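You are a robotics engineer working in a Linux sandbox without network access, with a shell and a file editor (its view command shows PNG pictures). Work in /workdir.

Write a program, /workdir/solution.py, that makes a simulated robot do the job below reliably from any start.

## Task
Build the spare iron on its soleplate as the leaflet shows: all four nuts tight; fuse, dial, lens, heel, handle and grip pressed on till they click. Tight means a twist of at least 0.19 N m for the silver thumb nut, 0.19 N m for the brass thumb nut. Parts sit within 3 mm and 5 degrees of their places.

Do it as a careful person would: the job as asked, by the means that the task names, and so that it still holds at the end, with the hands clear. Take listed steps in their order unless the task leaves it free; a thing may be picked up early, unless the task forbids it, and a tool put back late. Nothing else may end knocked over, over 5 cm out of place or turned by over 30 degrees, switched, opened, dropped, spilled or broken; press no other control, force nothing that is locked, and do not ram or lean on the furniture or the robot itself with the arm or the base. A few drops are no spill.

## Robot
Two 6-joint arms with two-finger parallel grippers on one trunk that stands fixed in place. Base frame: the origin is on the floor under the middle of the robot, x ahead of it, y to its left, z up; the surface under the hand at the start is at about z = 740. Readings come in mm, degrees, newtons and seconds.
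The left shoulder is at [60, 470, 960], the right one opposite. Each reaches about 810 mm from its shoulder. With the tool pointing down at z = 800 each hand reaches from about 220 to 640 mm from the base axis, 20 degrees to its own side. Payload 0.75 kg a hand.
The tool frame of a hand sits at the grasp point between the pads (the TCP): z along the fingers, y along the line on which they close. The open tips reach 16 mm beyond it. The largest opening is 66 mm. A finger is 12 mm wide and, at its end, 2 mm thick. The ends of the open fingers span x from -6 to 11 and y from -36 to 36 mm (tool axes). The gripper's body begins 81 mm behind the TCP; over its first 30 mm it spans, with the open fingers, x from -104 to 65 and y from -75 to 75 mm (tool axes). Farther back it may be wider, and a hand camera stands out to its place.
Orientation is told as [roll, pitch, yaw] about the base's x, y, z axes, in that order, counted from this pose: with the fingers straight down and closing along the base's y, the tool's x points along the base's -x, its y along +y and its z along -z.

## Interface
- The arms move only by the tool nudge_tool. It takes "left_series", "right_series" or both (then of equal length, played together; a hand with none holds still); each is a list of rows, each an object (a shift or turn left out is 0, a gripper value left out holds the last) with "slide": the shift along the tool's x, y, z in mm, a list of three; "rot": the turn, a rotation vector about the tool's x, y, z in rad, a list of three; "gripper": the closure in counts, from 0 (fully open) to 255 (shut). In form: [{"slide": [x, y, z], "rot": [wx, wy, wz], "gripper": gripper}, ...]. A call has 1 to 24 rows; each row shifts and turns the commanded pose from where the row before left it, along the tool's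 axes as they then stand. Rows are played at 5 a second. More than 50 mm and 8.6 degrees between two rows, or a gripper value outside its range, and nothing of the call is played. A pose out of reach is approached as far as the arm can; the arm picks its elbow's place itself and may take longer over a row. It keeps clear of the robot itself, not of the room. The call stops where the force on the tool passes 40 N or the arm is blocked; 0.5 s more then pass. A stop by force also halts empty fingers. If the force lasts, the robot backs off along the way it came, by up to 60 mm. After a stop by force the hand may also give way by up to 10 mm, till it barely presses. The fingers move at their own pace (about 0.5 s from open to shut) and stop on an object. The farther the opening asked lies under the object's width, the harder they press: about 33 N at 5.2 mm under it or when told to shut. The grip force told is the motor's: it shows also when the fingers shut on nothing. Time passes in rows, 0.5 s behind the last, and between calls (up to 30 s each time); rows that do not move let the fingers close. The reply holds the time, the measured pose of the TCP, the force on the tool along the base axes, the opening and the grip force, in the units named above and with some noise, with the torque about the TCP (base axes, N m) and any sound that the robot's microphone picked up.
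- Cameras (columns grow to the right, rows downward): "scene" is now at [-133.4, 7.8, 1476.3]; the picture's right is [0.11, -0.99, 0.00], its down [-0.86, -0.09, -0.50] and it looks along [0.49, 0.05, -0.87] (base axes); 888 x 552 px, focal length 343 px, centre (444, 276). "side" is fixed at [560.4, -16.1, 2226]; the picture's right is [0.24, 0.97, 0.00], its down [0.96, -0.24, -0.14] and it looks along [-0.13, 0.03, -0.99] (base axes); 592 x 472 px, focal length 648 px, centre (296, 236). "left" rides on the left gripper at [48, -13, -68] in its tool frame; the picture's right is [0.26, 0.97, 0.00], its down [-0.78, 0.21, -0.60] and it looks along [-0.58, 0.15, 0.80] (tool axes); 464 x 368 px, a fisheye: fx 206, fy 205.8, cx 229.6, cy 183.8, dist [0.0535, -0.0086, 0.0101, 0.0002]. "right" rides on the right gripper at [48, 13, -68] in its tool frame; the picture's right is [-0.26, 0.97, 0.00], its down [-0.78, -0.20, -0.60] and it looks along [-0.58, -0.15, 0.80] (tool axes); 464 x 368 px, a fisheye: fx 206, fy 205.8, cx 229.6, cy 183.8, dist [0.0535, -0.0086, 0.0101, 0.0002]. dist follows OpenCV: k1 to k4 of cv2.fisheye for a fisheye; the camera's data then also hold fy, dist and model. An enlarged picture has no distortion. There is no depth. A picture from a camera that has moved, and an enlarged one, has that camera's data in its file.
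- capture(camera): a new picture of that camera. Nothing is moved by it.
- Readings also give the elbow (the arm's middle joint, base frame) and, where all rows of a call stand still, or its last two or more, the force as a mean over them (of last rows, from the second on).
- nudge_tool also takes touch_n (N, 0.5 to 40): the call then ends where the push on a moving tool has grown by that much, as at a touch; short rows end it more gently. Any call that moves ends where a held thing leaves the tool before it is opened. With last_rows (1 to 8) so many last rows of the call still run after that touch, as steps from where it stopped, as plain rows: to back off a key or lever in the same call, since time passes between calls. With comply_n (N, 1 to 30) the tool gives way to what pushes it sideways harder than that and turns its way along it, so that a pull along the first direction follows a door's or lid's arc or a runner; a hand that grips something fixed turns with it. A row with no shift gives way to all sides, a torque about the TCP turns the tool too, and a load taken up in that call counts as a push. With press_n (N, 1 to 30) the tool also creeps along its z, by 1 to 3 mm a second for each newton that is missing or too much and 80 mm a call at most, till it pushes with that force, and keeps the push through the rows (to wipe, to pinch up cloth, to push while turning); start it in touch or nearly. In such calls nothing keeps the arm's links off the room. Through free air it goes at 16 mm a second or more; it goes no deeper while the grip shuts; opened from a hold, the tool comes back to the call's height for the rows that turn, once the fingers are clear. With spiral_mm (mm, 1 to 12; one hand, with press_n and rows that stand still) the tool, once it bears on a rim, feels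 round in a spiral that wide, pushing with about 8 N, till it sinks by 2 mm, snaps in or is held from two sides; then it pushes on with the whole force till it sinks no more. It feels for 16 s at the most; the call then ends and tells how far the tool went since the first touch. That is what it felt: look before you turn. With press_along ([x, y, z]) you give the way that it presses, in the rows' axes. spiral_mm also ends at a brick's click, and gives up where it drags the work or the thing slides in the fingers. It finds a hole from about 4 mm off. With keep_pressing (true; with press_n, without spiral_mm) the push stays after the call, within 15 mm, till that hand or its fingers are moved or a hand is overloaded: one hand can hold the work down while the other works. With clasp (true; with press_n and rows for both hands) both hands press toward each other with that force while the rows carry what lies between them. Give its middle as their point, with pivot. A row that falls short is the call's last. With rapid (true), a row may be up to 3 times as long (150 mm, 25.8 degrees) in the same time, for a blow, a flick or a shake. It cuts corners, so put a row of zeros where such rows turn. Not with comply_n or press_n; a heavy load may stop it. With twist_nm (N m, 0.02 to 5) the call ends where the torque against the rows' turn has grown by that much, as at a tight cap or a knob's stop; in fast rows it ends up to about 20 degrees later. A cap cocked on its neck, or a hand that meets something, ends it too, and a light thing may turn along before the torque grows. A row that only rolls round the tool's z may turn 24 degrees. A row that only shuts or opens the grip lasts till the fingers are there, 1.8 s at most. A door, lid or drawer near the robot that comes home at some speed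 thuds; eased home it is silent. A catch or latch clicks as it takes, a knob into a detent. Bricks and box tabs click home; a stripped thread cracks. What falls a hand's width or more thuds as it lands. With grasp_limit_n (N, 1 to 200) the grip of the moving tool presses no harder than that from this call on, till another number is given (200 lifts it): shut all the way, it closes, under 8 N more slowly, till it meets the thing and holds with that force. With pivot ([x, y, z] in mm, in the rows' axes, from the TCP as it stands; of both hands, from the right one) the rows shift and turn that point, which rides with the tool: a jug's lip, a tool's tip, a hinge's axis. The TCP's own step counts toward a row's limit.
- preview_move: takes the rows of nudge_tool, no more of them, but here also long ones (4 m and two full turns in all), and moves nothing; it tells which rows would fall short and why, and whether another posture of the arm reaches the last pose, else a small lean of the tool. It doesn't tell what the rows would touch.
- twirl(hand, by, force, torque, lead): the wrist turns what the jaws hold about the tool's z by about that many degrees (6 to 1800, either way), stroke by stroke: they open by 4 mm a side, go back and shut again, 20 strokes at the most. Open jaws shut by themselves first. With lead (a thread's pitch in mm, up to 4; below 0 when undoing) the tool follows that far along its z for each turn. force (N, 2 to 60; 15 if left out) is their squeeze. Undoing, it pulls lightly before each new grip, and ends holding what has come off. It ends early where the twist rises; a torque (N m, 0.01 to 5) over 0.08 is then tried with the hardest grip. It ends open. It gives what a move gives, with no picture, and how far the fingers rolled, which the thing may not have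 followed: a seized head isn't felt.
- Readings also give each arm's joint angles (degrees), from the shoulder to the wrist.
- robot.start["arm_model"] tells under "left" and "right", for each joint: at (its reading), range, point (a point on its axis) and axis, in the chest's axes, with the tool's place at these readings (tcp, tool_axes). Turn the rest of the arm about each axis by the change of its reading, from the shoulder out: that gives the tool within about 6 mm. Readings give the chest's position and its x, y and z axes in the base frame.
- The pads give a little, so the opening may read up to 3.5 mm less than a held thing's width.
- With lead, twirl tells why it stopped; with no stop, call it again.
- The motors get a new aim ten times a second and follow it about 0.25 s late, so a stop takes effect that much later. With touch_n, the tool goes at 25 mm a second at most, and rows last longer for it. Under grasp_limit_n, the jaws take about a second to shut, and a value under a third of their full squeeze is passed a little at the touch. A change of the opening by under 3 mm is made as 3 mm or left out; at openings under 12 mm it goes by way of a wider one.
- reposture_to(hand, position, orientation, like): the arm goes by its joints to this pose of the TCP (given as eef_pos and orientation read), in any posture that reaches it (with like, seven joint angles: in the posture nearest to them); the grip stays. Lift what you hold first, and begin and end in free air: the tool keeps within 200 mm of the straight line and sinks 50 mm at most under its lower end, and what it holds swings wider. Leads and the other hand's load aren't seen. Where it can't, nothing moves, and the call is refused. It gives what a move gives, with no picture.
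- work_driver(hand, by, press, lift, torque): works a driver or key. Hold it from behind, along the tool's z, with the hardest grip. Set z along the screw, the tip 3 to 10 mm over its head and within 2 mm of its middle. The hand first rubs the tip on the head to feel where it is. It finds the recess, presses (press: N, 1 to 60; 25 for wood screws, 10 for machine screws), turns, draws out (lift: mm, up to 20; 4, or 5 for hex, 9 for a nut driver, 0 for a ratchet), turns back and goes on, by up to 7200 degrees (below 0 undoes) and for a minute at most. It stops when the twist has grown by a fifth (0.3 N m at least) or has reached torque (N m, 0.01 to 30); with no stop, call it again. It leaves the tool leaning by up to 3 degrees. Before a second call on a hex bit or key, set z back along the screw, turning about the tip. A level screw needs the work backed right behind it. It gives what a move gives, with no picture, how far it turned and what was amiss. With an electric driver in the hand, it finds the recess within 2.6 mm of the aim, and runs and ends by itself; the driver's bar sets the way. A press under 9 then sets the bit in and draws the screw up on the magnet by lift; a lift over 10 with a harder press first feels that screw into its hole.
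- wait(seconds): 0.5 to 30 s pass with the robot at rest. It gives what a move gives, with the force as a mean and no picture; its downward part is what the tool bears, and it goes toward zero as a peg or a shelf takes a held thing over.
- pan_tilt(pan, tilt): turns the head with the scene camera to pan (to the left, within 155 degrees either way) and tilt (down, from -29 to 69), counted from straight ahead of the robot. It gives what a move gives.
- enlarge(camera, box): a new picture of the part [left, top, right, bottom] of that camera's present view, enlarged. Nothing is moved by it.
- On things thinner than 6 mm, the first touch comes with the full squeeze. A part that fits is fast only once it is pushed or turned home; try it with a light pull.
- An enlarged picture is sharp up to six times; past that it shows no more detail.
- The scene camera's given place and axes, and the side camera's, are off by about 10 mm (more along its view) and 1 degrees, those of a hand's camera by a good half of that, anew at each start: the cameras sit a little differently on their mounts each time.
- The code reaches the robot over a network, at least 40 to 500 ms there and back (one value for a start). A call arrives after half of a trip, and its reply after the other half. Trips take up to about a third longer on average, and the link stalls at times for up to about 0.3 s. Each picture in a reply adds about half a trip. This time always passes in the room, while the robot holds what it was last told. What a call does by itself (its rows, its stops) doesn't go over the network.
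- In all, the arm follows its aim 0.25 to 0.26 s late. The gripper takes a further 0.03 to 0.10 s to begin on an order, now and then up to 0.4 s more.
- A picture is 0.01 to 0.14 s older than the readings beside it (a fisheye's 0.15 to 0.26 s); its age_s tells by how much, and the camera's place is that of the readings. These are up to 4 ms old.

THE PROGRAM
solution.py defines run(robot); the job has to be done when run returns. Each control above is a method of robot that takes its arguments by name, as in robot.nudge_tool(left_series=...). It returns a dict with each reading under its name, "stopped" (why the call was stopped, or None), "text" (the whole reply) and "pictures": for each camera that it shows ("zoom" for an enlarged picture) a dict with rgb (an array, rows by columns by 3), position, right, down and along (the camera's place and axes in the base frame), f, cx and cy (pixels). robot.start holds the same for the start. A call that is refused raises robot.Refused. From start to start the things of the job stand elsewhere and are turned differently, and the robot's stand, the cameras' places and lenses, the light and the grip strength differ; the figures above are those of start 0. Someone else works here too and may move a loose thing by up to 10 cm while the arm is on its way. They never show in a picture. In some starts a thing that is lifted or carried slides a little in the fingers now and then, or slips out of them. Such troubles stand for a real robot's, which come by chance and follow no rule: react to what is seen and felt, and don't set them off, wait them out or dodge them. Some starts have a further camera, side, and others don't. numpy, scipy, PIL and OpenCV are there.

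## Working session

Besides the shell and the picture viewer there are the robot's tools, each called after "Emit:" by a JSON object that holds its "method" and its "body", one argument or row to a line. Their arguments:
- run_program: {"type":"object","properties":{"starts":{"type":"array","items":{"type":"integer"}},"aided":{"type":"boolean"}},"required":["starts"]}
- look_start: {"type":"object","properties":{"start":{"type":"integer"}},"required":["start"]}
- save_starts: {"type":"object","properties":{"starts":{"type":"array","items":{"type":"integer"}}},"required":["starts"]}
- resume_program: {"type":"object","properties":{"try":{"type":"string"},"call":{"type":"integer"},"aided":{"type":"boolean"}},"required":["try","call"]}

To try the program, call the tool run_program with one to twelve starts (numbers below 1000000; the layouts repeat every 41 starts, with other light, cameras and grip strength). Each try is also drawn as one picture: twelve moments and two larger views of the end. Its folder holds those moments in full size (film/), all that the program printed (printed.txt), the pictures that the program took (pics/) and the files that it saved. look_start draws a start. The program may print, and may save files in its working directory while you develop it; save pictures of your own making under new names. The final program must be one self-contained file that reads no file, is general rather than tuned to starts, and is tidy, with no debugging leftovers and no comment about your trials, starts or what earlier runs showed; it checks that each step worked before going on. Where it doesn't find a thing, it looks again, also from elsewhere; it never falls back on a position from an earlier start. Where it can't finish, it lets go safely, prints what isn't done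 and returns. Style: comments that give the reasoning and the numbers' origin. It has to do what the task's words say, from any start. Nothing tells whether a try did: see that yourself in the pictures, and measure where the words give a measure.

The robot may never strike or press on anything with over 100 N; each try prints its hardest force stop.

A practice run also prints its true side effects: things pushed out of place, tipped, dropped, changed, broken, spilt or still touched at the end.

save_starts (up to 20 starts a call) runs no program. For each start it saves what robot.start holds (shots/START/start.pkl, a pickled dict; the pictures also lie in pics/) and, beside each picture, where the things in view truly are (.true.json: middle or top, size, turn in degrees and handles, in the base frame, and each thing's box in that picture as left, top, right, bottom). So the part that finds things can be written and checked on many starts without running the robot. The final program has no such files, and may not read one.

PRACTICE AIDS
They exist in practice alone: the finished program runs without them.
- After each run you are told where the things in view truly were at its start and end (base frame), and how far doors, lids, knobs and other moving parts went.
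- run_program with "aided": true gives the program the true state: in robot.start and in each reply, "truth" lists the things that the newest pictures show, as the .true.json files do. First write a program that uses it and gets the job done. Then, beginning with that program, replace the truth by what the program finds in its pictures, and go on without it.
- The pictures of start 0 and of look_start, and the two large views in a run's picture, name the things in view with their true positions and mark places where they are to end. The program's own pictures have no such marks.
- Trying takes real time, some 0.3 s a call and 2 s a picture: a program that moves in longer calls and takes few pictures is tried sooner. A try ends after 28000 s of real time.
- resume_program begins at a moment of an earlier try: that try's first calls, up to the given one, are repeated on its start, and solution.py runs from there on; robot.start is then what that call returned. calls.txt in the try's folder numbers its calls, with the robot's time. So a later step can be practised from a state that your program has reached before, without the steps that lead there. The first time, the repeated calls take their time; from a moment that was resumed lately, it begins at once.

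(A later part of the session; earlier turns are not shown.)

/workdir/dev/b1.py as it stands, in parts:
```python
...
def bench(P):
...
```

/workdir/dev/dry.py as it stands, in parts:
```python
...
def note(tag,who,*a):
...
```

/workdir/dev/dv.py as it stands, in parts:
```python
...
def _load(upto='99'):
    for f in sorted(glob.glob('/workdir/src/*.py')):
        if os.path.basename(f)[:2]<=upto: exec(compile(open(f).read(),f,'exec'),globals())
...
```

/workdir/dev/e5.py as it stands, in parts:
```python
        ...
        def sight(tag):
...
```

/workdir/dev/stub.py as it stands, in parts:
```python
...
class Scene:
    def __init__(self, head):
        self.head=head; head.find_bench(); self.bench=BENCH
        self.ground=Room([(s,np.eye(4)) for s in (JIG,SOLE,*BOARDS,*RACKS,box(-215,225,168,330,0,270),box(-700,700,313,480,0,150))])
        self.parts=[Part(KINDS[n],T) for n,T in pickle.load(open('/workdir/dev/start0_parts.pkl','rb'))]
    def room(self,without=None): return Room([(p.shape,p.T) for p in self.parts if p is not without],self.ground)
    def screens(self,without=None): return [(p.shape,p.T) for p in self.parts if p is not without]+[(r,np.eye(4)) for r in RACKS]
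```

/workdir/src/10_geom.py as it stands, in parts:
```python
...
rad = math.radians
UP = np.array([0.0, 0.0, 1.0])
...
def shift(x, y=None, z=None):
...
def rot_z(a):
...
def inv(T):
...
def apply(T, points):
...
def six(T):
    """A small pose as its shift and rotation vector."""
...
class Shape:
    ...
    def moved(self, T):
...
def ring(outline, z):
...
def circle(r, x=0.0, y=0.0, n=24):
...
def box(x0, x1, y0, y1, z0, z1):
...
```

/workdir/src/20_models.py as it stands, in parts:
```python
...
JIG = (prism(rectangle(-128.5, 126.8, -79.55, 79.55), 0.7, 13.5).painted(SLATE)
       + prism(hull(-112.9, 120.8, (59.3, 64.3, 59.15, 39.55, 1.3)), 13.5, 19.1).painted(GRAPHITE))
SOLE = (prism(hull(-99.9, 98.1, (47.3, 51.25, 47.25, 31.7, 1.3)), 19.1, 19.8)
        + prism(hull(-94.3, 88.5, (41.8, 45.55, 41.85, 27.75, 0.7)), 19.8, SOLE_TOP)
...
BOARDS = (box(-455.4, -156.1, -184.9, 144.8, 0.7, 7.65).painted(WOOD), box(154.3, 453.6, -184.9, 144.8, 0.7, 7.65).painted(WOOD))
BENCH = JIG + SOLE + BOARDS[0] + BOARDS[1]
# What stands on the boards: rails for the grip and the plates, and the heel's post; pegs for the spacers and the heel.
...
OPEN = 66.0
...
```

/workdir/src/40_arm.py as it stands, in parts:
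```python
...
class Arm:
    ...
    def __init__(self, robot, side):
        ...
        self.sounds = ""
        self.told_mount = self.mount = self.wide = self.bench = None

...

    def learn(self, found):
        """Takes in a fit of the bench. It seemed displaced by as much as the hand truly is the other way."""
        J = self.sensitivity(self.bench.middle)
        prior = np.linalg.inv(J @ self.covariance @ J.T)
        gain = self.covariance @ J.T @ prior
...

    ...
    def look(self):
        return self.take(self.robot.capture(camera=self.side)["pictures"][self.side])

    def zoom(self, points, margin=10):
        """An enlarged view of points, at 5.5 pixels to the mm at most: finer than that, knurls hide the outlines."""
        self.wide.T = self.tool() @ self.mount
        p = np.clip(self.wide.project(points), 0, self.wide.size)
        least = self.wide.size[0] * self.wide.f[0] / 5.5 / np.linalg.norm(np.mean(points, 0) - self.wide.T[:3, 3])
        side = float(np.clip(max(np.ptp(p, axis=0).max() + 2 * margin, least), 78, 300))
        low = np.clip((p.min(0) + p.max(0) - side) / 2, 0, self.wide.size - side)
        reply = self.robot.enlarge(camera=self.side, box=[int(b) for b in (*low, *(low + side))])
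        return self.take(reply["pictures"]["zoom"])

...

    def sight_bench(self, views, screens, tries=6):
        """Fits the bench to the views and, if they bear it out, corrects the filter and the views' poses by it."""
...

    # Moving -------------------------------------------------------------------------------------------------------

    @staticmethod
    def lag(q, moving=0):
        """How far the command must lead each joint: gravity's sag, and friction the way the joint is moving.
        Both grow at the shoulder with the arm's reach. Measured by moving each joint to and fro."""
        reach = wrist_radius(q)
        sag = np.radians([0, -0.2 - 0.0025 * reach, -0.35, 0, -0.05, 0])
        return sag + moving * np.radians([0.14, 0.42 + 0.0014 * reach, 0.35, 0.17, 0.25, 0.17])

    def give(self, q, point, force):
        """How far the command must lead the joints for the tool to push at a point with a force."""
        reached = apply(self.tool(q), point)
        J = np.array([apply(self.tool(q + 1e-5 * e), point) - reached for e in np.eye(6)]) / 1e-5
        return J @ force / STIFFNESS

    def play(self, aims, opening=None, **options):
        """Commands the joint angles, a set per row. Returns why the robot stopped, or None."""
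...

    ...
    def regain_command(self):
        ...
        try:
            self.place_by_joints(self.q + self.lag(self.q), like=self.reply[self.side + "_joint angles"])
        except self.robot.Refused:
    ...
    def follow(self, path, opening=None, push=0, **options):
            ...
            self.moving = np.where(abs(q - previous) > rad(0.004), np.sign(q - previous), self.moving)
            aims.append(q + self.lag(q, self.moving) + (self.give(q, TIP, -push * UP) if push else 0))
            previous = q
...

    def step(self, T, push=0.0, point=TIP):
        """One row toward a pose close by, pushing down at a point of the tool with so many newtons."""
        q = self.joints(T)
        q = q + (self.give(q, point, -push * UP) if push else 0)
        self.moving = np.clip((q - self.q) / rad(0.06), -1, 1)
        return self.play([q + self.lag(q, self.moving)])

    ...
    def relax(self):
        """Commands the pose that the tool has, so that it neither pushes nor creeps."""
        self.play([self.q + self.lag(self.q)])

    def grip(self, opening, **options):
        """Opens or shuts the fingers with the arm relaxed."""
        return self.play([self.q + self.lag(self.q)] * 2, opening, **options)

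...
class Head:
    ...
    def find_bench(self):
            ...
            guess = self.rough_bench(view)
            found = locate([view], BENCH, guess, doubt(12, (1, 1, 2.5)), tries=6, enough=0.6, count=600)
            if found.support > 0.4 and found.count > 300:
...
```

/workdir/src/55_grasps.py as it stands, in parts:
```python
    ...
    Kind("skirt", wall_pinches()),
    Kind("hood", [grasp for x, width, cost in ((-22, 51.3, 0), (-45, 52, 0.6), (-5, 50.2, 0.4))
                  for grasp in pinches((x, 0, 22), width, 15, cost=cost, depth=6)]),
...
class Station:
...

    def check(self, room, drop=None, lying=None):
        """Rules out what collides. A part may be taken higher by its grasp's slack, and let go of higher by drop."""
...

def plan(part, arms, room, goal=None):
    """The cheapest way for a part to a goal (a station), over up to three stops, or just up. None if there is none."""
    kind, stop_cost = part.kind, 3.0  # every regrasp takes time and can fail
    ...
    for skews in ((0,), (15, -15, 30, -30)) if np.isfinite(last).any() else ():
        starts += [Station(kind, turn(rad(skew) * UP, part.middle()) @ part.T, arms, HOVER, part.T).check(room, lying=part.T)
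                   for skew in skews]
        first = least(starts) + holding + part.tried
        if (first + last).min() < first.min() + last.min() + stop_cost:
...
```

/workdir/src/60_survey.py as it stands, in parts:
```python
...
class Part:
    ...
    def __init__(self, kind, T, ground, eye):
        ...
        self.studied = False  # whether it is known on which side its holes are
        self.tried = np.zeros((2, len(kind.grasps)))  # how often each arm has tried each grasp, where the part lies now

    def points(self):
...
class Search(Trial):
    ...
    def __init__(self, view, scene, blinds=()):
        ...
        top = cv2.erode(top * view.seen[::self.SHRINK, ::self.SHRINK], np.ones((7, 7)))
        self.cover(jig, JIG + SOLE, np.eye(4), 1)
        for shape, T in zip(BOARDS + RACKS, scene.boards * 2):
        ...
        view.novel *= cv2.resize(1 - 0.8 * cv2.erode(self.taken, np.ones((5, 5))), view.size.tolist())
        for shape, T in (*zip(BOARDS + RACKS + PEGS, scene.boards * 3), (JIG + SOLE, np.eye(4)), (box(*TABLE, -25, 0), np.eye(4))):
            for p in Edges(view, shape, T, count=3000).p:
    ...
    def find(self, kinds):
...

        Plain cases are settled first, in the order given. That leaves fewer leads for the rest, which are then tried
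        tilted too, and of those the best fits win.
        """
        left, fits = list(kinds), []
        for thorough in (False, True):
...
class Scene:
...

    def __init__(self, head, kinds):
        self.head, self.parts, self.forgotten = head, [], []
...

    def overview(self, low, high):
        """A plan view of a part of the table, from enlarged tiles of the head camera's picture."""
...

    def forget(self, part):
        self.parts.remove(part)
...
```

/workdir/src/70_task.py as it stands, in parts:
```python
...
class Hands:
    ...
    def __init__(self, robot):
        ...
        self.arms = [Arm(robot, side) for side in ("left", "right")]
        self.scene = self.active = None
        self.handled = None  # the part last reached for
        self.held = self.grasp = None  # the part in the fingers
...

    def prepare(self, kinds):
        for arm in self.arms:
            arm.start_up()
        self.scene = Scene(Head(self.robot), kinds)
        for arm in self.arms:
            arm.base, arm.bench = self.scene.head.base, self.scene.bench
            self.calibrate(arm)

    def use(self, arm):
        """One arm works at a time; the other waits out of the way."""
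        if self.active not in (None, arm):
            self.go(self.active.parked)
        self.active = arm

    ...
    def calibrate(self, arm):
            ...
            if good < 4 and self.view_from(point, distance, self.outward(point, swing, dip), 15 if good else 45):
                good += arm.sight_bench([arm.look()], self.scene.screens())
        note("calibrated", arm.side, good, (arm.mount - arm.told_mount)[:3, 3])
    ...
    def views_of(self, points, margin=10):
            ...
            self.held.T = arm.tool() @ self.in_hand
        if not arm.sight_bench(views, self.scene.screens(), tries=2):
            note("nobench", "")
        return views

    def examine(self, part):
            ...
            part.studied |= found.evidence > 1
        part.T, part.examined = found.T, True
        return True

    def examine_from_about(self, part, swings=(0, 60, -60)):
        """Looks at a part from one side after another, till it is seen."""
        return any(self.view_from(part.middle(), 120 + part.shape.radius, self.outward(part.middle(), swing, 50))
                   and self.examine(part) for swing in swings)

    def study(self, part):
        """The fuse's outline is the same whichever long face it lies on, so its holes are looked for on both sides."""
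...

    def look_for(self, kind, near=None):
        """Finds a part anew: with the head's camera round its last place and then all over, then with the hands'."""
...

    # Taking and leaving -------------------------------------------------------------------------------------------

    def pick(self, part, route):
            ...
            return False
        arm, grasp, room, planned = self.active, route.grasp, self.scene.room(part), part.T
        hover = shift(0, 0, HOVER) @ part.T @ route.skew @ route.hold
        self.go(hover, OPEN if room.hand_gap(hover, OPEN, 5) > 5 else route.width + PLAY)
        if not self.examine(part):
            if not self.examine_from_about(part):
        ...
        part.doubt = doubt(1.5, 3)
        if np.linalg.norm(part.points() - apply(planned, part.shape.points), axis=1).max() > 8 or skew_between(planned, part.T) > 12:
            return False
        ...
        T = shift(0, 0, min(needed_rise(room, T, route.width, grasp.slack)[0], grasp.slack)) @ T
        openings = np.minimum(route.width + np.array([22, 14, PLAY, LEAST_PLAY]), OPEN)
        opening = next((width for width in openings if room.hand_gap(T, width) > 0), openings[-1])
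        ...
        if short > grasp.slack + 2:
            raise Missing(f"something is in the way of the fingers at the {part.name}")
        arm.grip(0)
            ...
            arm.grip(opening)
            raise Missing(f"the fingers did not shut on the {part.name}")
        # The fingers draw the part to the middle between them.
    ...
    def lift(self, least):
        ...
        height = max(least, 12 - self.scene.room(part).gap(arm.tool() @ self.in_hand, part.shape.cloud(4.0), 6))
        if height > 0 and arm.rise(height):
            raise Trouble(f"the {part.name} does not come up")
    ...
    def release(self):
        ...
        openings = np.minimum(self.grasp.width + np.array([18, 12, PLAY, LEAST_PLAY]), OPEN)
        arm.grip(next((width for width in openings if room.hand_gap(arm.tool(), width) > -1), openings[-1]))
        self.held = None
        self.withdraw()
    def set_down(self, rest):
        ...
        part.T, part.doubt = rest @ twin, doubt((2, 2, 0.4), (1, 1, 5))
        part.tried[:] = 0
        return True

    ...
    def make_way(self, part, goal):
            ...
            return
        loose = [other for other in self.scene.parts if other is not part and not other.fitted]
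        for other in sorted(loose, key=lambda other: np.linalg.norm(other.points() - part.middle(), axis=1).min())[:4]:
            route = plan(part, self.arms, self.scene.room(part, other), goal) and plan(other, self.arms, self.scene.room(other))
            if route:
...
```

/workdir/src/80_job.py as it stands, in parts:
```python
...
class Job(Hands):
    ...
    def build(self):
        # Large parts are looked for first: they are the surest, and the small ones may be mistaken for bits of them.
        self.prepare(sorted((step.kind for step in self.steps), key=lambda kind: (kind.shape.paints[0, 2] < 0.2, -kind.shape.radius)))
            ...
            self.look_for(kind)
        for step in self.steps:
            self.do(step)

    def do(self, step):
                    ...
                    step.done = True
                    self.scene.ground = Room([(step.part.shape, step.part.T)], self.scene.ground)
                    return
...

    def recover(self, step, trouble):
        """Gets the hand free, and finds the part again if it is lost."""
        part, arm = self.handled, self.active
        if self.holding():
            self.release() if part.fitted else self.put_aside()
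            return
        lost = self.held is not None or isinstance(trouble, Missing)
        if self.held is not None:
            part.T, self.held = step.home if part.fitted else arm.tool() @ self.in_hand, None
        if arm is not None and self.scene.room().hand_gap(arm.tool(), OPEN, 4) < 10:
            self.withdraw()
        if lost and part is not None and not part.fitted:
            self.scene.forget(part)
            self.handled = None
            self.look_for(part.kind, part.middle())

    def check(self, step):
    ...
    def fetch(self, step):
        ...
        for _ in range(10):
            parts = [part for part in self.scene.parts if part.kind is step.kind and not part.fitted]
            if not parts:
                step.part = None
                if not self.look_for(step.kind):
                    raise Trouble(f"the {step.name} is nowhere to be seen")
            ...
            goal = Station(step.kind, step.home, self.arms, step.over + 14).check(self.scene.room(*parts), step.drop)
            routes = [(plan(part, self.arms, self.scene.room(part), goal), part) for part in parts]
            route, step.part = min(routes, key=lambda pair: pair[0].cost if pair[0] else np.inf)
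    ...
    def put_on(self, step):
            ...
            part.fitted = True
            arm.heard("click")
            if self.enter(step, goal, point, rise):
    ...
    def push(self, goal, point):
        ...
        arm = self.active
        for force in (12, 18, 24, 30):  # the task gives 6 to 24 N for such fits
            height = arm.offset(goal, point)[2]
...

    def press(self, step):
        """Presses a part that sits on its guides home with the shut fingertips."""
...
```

```bash
cd /workdir; cat > dev/ed.py <<'EOF'
def sub(f,a,b,n=1):
    f='/workdir/src/'+f if not f.startswith('/') else f
    s=open(f).read(); assert s.count(a)>=1,(f,a); assert n==0 or s.count(a)==1,(f,'many',a); open(f,'w').write(s.replace(a,b))
def cut(f,a,b,new):
    f='/workdir/src/'+f if not f.startswith('/') else f
    s=open(f).read(); i=s.index(a); j=s.index(b,i) if b else len(s); open(f,'w').write(s[:i]+new+s[j:])
A,R,G,V,T,J,M,P='40_arm.py','50_room.py','55_grasps.py','60_survey.py','70_task.py','80_job.py','20_models.py','25_parts.py'
EOF
python3 - <<'EOF'
exec(open('/workdir/dev/ed.py').read())
# ---- arm
sub(A,"self.told_mount = self.mount = self.wide = self.bench = None","self.load = 0.0  # the weight (N) for which the commands make up\n        self.told_mount = self.mount = self.wide = None")
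sub(A,'''    def learn(self, found):
        """Takes in a fit of the bench. It seemed displaced by as much as the hand truly is the other way."""
        J = self.sensitivity(self.bench.middle)
''','''    def learn(self, found, landmark):
        """Takes in the fit of a landmark. It seemed displaced by as much as the hand truly is the other way."""
        J = self.sensitivity(landmark.middle)
''')
cut(A,'    def sight_bench(','    # Moving ---','''    def sight(self, landmark, views, screens, tries=6, stray=0.0):
        """Fits a landmark to the views and, if they bear it out, corrects the filter and the views' poses by it.
        It lies loose, and may have strayed by so many mm. The hand then takes its bearings from where it is now."""
        leeway = np.zeros(27)
        leeway[self.SHOULDER] = np.square([stray, stray, 0, 0, 0, stray / 300])
        self.covariance = self.covariance + np.diag(leeway)
        covariance = self.uncertainty(landmark.middle)
        for view in views:
            view.T = self.tool(view.q) @ self.mount
        found = locate(views, landmark, np.eye(4), covariance, [self.blinds(), *screens], tries, count=500)
        note("sight", "", found.support, found.count, found.step[:3], np.degrees(found.step[3:]), found.surprise)
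        if found.support < 0.42 or found.count < 60 or found.surprise > 40:
            self.covariance = self.covariance - np.diag(leeway)
            return False
        self.learn(found, landmark)
        for view in views:
            view.T = self.tool(view.q) @ self.mount
        return True

''')
cut(A,'    def give(','    def play(','''    @staticmethod
    def give(q, point):
        """How far each joint gives way to a newton that pushes a point of the tool up, and how far (mm) that point."""
        heights = forward(q + 1e-5 * np.eye(7, 6))[:, 2] @ (*point, 1)
        levers = (heights[:6] - heights[6]) / 1e-5
        return levers / STIFFNESS, levers @ (levers / STIFFNESS)

    def command(self, q, moving=0, push=0.0, point=TIP):
        """The angles to command for the joints to be at q, moving one way or the other, and for a push down."""
        return q + self.lag(q, moving) + self.give(q, point)[0] * (self.load - push)

''')
sub(A,"self.place_by_joints(self.q + self.lag(self.q), like=","self.place_by_joints(self.command(self.q), like=")
sub(A,"aims.append(q + self.lag(q, self.moving) + (self.give(q, TIP, -push * UP) if push else 0))","aims.append(self.command(q, self.moving, push))")
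sub(A,'''        q = q + (self.give(q, point, -push * UP) if push else 0)
        self.moving = np.clip((q - self.q) / rad(0.06), -1, 1)
        return self.play([q + self.lag(q, self.moving)])''','''        self.moving = np.clip((q - push * self.give(q, point)[0] - self.q) / rad(0.06), -1, 1)
        return self.play([self.command(q, self.moving, push, point)])''')
sub(A,"self.play([self.q + self.lag(self.q)])","self.play([self.command(self.q)])")
sub(A,"self.play([self.q + self.lag(self.q)] * 2,","self.play([self.command(self.q)] * 2,")
sub(A,'''    def step(self, T,''','''    def hoist(self, height):
        """Lifts a load, and learns its weight from how far the tool falls short. False if it does not come up."""
        goal = shift(0, 0, height) @ self.tool()
        stopped = self.line(goal, 80)
        while not stopped and self.offset(goal)[2] < -5 and self.load < 25:
            self.load += min((-self.offset(goal)[2] - 2) / self.give(self.q, TIP)[1], 10)
            stopped = self.line(goal, 80)
        return not stopped and self.offset(goal)[2] >= -5

    def step(self, T,''')
sub(A,"found = locate([view], BENCH,","found = locate([view], BENCH,")
# ---- models
sub(M,"BENCH = JIG + SOLE + BOARDS[0] + BOARDS[1]","STAND = JIG + SOLE\nBENCH = STAND + BOARDS[0] + BOARDS[1]")
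# ---- grasps
sub(G,"((-22, 51.3, 0), (-45, 52, 0.6), (-5, 50.2, 0.4))","((-22, 56, 0), (-45, 57, 0.6), (-5, 55.5, 0.4))")
sub(G,'''def plan(part, arms, room, goal=None):
    """The cheapest way for a part to a goal (a station), over up to three stops, or just up. None if there is none."""''',
'''def plan(part, arms, room, tried, goal=None):
    """The cheapest way for a part to a goal (a station), over up to three stops, or just up. None if there is none.
    It keeps away from tool poses that were tried before."""''')
sub(G,'''.check(room, lying=part.T)
                   for skew in skews]
        first = least(starts) + holding + part.tried''','''.check(room, lying=part.T)
                   .avoid(tried) for skew in skews]
        first = least(starts) + holding''')
sub(G,'''        return self


# Places''','''        return self

    def avoid(self, tried):
        """Makes the grasps dearer that are much like one of the poses tried."""
        for T in tried:
            near = np.linalg.norm(self.poses[..., :3, :] @ (*TIP, 1) - apply(T, TIP), axis=-1) < 9
            self.costs += near * (abs(self.poses[..., :3, 1] @ T[:3, 1]) > 0.9) * (0.5 + (self.poses[..., :3, 2] @ T[:3, 2] > 0.97))
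        return self


# Places''')
# ---- survey
sub(V,'''        self.tried = np.zeros((2, len(kind.grasps)))  # how often each arm has tried each grasp, where the part lies now
''','')
sub(V,"self.cover(jig, JIG + SOLE,","self.cover(jig, STAND,")
sub(V,"(JIG + SOLE, np.eye(4)), (box(*TABLE","(STAND, np.eye(4)), (box(*TABLE")
sub(V,'''        Plain cases are settled first, in the order given. That leaves fewer leads for the rest, which are then tried
        tilted too, and of those the best fits win.
        """
        left, fits = list(kinds), []''','''        Plain cases are settled first, beginning with large and colourful parts, for bits of which the others could be
        taken. That leaves fewer leads for the rest, which are then tried tilted too, and of those the best fits win.
        """
        left, fits = sorted(kinds, key=lambda kind: (kind.shape.paints[0, 2] < 0.2, -kind.shape.radius)), []''')
cut(V,'    def __init__(self, head, kinds):','    def overview(','''    def __init__(self, head):
        self.head, self.parts, self.forgotten = head, [], []
        self.boards = [np.eye(4), np.eye(4)]
        self.bench = self.leaflet = self.ground = self.fixed = None

    def survey(self, kinds):
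        """Brings the map up to date, and looks for one more part of each of the kinds. Returns those not found."""
        view, boards, eye = self.overview(*self.WHOLE), self.boards, self.head.wide.T
        self.place_furniture(view)
        unsure = []
        for part in self.loose():
            side = int(part.middle()[0] > 0)
            moves = self.boards[side] @ inv(boards[side]), self.head.wide.T @ inv(eye)  # with its board, or with the table
            supports = [fit([view], part.shape, move @ part.T, doubt(1, 2), self.screens(part), (4, 3)).support for move in moves]
            part.T = moves[np.argmax(supports)] @ part.T
            unsure += [part] * (max(supports) < 0.45)
        self.parts = [part for part in self.parts if part not in unsure]
        left = Search(view, self).find([*kinds, *(part.kind for part in unsure)])
        note("survey", "", [part.name for part in unsure], [kind.name for kind in left], *(six(T)[:2] for T in self.boards))
        for part in unsure:  # a part that can't be made out is taken to be where it was, till a hand has a look
            if part.kind in left:
                left.remove(part.kind)
                self.parts.append(part)
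        return left

    def place_furniture(self, view):
        """The jig and the boards are loose. Each is fitted to the picture, and then the camera to all of them."""
        for _ in range(3):
            jig, *boards = (locate([view], shape, T, doubt((8, 8, 0.01), (0.001, 0.001, 2)), self.screens(), 6, 0.6).T
                            for shape, T in zip((STAND, *BOARDS), (np.eye(4), *self.boards)))
            self.boards = [inv(jig) @ T for T in boards]
            self.bench = sum((shape.moved(T) for shape, T in zip(BOARDS, self.boards)), STAND)
            found = fit([view], self.bench, jig, doubt(4, 0.4), self.screens(), count=1500)
            view.T, self.head.wide.T = inv(found.T) @ view.T, inv(found.T) @ self.head.wide.T
        leaflets = [shift(0, 182, 0) @ rot_z(rad(heading)) for heading in range(-9, 10, 3)]
        for stray in ((30, 12, 0.1), (2, 2, 0.1)):  # its printed frame, 8 mm inside its edge, can be taken for that edge
            self.leaflet = max((locate([self.head.wide, view], LEAFLET, T, doubt(stray, (0.1, 0.1, 2)), tries=1, enough=0.6)
                                for T in leaflets), key=lambda candidate: candidate.support).T
            leaflets = [self.leaflet @ shift(x, y, 0) for x in (-8, 0, 8) for y in (-5, 0, 5)]
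        self.map_heights()

    def map_heights(self):
        """ground is what parts can lie on, and fixed is all that stays where it is."""
        self.ground = Room([(STAND, np.eye(4)), *zip(BOARDS + RACKS, self.boards * 2),
                            *((part.shape, part.T) for part in self.parts if part.fitted)])
        self.fixed = Room([(TRAYS, np.eye(4)), (LEAFLET, self.leaflet), *zip(PEGS, self.boards)], self.ground)

''')
sub(V,'''    def forget(self''','''    def loose(self):
        return [part for part in self.parts if not part.fitted]

    def forget(self''')
# ---- task
sub(T,"        self.scene = self.active = None\n","        self.scene, self.active = Scene(Head(robot)), None\n        self.tried = []  # the poses at which the fingers have reached for parts\n")
cut(T,'    def prepare(','    def use(','''    def prepare(self, kinds):
        """Finds the bench and a part of each of the kinds, and calibrates the arms."""
        for arm in self.arms:
            arm.start_up()
        self.scene.head.find_bench()
        unseen = self.scene.survey(kinds)
        for arm in self.arms:
            arm.base = self.scene.head.base
            self.calibrate(arm)
        for kind in unseen:
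            self.search_by_hand(kind)

''')
sub(T,"good += arm.sight_bench([arm.look()], self.scene.screens())","good += arm.sight(self.scene.bench, [arm.look()], self.scene.screens())")
sub(T,'''        if not arm.sight_bench(views, self.scene.screens(), tries=2):
            note("nobench", "")
''','''        # Over the jig only the jig counts: the work may have shifted it, or a board.
        at_jig = np.all(abs(np.mean(points, 0)[:2]) < (140, 90))
        for stray in (1, 8) if at_jig else (1,):
            if arm.sight(STAND if at_jig else self.scene.bench, views, self.scene.screens(), 2 if stray == 1 else 6, stray):
                break
''')
sub(T,'''        part.T, part.examined = found.T, True
        return True
''','''        part.T, part.examined = found.T, True
        for other in self.scene.loose():  # the fingers will pass close by its neighbours
            if other is not part and not part.fitted and np.linalg.norm(other.points() - part.middle(), axis=1).min() < 70:
                found = locate(views[::-1], other.shape, other.T, other.doubt, [screens[0], *self.scene.screens(other)], 2, 0.5)
                note("neighbour", other, found.support, found.count, found.step[:3], np.degrees(found.step[3:]))
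                if found.support > 0.45 and found.count > 60:
                    other.T = found.T
        return True
''')
cut(T,'    def look_for(','    # Taking and','''    def look_round(self, kind=None, near=None):
        """Surveys the table anew, with the arms out of the way. False if a part of a kind is wanted, and not found."""
        self.use(None)
        return not self.scene.survey([kind] if kind else []) or self.search_by_hand(kind, near)

    def search_by_hand(self, kind, near=None):
        """Looks for a part with the hands' cameras, all over the table but first near a point."""
        spots = [np.array([x, y, 10.0]) for x in range(-480, 481, 160) for y in (-140, 20, 180)]
        if near is not None:
            spots = [near * (1, 1, 0.5), *sorted(spots, key=lambda spot: np.linalg.norm(spot - near))]
        for spot in spots:
            self.use(self.arms[int(spot[0] > 0)])
            if self.view_from(spot, 240, self.outward(spot, 0, 75), 30):
                view = plan_view(self.views_of(spot + ring(circle(120, n=8), 0), 0)[:1], spot[:2] - 140, spot[:2] + 140)
                if not Search(view, self.scene, [self.active.blinds()]).find([kind]):
                    note("found by hand", kind, self.scene.parts[-1].middle(), self.scene.parts[-1].T[2, :3])
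                    return True
        return False

''')
sub(T,'''        arm, grasp, room, planned = self.active, route.grasp, self.scene.room(part), part.T
        hover = shift(0, 0, HOVER) @ part.T @ route.skew @ route.hold
        self.go(hover, OPEN if room.hand_gap(hover, OPEN, 5) > 5 else route.width + PLAY)
''','''        arm, grasp, planned = self.active, route.grasp, part.T
        hover = shift(0, 0, HOVER) @ part.T @ route.skew @ route.hold
        self.go(hover, OPEN if self.scene.room(part).hand_gap(hover, OPEN, 5) > 5 else route.width + PLAY)
''')
cut(T,'        if np.linalg.norm(part.points() - apply(planned','        openings = np.minimum(route','''        T, room = part.T @ route.skew @ route.hold, self.scene.room(part)
        rise = needed_rise(room, T, route.width, grasp.slack)[0]
        if np.linalg.norm(part.T[:3, 3] - planned[:3, 3]) > 8 or skew_between(planned, part.T) > 10 or rise > grasp.slack + 1:
            return False
        self.tried.append(T)
        T = shift(0, 0, min(rise, grasp.slack)) @ T
''')
sub(T,'raise Missing(f"something is in the way','raise Trouble(f"something is in the way')
sub(T,'raise Missing(f"the fingers did not shut','raise Trouble(f"the fingers did not shut')
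sub(T,"if height > 0 and arm.rise(height):","if height > 0 and not arm.hoist(height):")
sub(T,'''        arm.grip(next((width for width in openings if room.hand_gap(arm.tool(), width) > -1), openings[-1]))
''','''        arm.load = 0.0
        arm.grip(next((width for width in openings if room.hand_gap(arm.tool(), width) > -1), openings[-1]))
''')
sub(T,'''        part.tried[:] = 0
''','')
sub(T,"loose = [other for other in self.scene.parts if other is not part and not other.fitted]\n        for other in sorted(loose,","others = [other for other in self.scene.loose() if other is not part]\n        for other in sorted(others,")
sub(T,"route = plan(part, self.arms, self.scene.room(part, other), goal) and plan(other, self.arms, self.scene.room(other))",
"route = (plan(part, self.arms, self.scene.room(part, other), self.tried, goal)\n                     and plan(other, self.arms, self.scene.room(other), self.tried))")
# ---- job
cut(J,'        # Large parts are looked for first','        for step in self.steps:\n            self.do','''        self.prepare([step.kind for step in self.steps])
''')
sub(J,"self.scene.ground = Room([(step.part.shape, step.part.T)], self.scene.ground)","self.scene.map_heights()")
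cut(J,'    def recover(','    def check(','''    def recover(self, step, trouble):
        """Gets the hand free, has a fresh look at the table, and finds the part again if it is lost."""
        part, arm, lost = self.handled, self.active, isinstance(trouble, Missing)
        if self.holding():
            self.release() if part.fitted else self.put_aside()
        elif self.held is not None:
            part.T, self.held, arm.load, lost = step.home if part.fitted else arm.tool() @ self.in_hand, None, 0.0, True
        if arm is not None and self.scene.room().hand_gap(arm.tool(), OPEN, 4) < 10:
            self.withdraw()
        if lost and part in self.scene.loose():
            self.scene.forget(part)
            self.look_round(part.kind, part.middle())
        else:
            self.look_round()

''')
sub(J,"parts = [part for part in self.scene.parts if part.kind is step.kind and not part.fitted]","parts = [part for part in self.scene.loose() if part.kind is step.kind]")
sub(J,"if not self.look_for(step.kind):","if not self.look_round(step.kind):")
sub(J,"plan(part, self.arms, self.scene.room(part), goal)","plan(part, self.arms, self.scene.room(part), self.tried, goal)")
sub(J,'heard("click")','heard("snap")',0)
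cut(J,'        for force in (12, 18, 24, 30)','    def press(','''        # The task gives 6 to 24 N for such fits. The reading holds up to 8 N of friction, and shows about half of each
        # newton that is asked for.
        for force in range(12, 80, 8):
            height = arm.offset(goal, point)[2]
            stopped = arm.step(shift(0, 0, height - 1) @ goal, force, point)
            note("push", "", force, arm.offset(goal, point), arm.force, stopped, "snap" in arm.sounds)
            if arm.heard("snap"):
                return True
            if stopped or arm.force[2] > 32 or arm.offset(goal, point)[2] < -5:
                break
        return False

''')
EOF
grep -n "JIG + SOLE\|look_for\|sight_bench\|\.tried\b" src/* dev/dry.py dev/why.py dev/e15.py dev/note.py | cut -c1-170; grep -n "^TIP" src/*
```

```text
src/20_models.py:39:STAND = JIG + SOLE
src/70_task.py:14:        self.tried = []  # the poses at which the fingers have reached for parts
src/70_task.py:172:        self.tried.append(T)
src/70_task.py:300:            route = (plan(part, self.arms, self.scene.room(part, other), self.tried, goal)
src/70_task.py:301:                     and plan(other, self.arms, self.scene.room(other), self.tried))
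src/80_job.py:133:            routes = [(plan(part, self.arms, self.scene.room(part), self.tried, goal), part) for part in parts]
dev/dry.py:36:    def look_for(s,*a): raise SystemError('look_for')
src/20_models.py:52:TIP = np.array([3.5, 0.0, 16.0])  # the middle of the fingertips' edges, in the tool's axes
```

```bash
cd /workdir; wc -l src/*.py dev/*.py; cat build.py
```

```text
   214 src/10_geom.py
    71 src/20_models.py
    63 src/25_parts.py
   328 src/30_vision.py
   437 src/40_arm.py
   118 src/50_room.py
   254 src/55_grasps.py
   328 src/60_survey.py
   307 src/70_task.py
   351 src/80_job.py
    18 dev/a1.py
     9 dev/a10.py
    13 dev/a11.py
    27 dev/a12.py
    16 dev/a13.py
    10 dev/a14.py
     8 dev/a15.py
     5 dev/a2.py
    26 dev/a3.py
    33 dev/a4.py
    17 dev/a5.py
    25 dev/a6.py
    10 dev/a7.py
    22 dev/a8.py
    36 dev/a9.py
    38 dev/b1.py
    28 dev/b2.py
    19 dev/b3.py
    90 dev/b4.py
    19 dev/b5.py
    23 dev/b6.py
     5 dev/b7.py
    19 dev/b8.py
     8 dev/b9.py
    36 dev/base0.py
     7 dev/c1.py
     9 dev/c2.py
    21 dev/c3.py
    14 dev/c4.py
    13 dev/c5.py
    31 dev/ckpt.py
    23 dev/common.py
     7 dev/d1.py
    12 dev/d2.py
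     8 dev/d3.py
    43 dev/d4.py
    25 dev/d5.py
    11 dev/d6.py
    14 dev/d7.py
    75 dev/dry.py
    65 dev/dv.py
    29 dev/e1.py
    14 dev/e10.py
    28 dev/e11.py
    41 dev/e12.py
    18 dev/e13.py
    17 dev/e14.py
    36 dev/e15.py
    24 dev/e2.py
    43 dev/e3.py
    34 dev/e4.py
    70 dev/e5.py
    25 dev/e6.py
    21 dev/e7.py
    29 dev/e8.py
    23 dev/e9.py
     7 dev/ed.py
    19 dev/f1.py
    13 dev/f2.py
    11 dev/fits.py
    22 dev/kin0.py
    22 dev/lift.py
    39 dev/mf.py
    18 dev/note.py
     3 dev/plans.py
    19 dev/rough.py
     7 dev/sp.py
    13 dev/stub.py
    16 dev/why.py
    15 dev/why2.py
  4085 total
import sys,glob,os
# build.py [upto] [tail files]: concatenates src/* (+ dev tails) into solution.py
upto=sys.argv[1] if len(sys.argv)>1 else '99'
s=''.join(open(f).read() for f in sorted(glob.glob('/workdir/src/*.py')) if os.path.basename(f)[:2]<=upto)
for f in sys.argv[2:]: s+='\n\n'+open(f).read()
compile(s,'solution.py','exec'); open('/workdir/solution.py','w').write(s); print(len(s.splitlines()),'lines')
```

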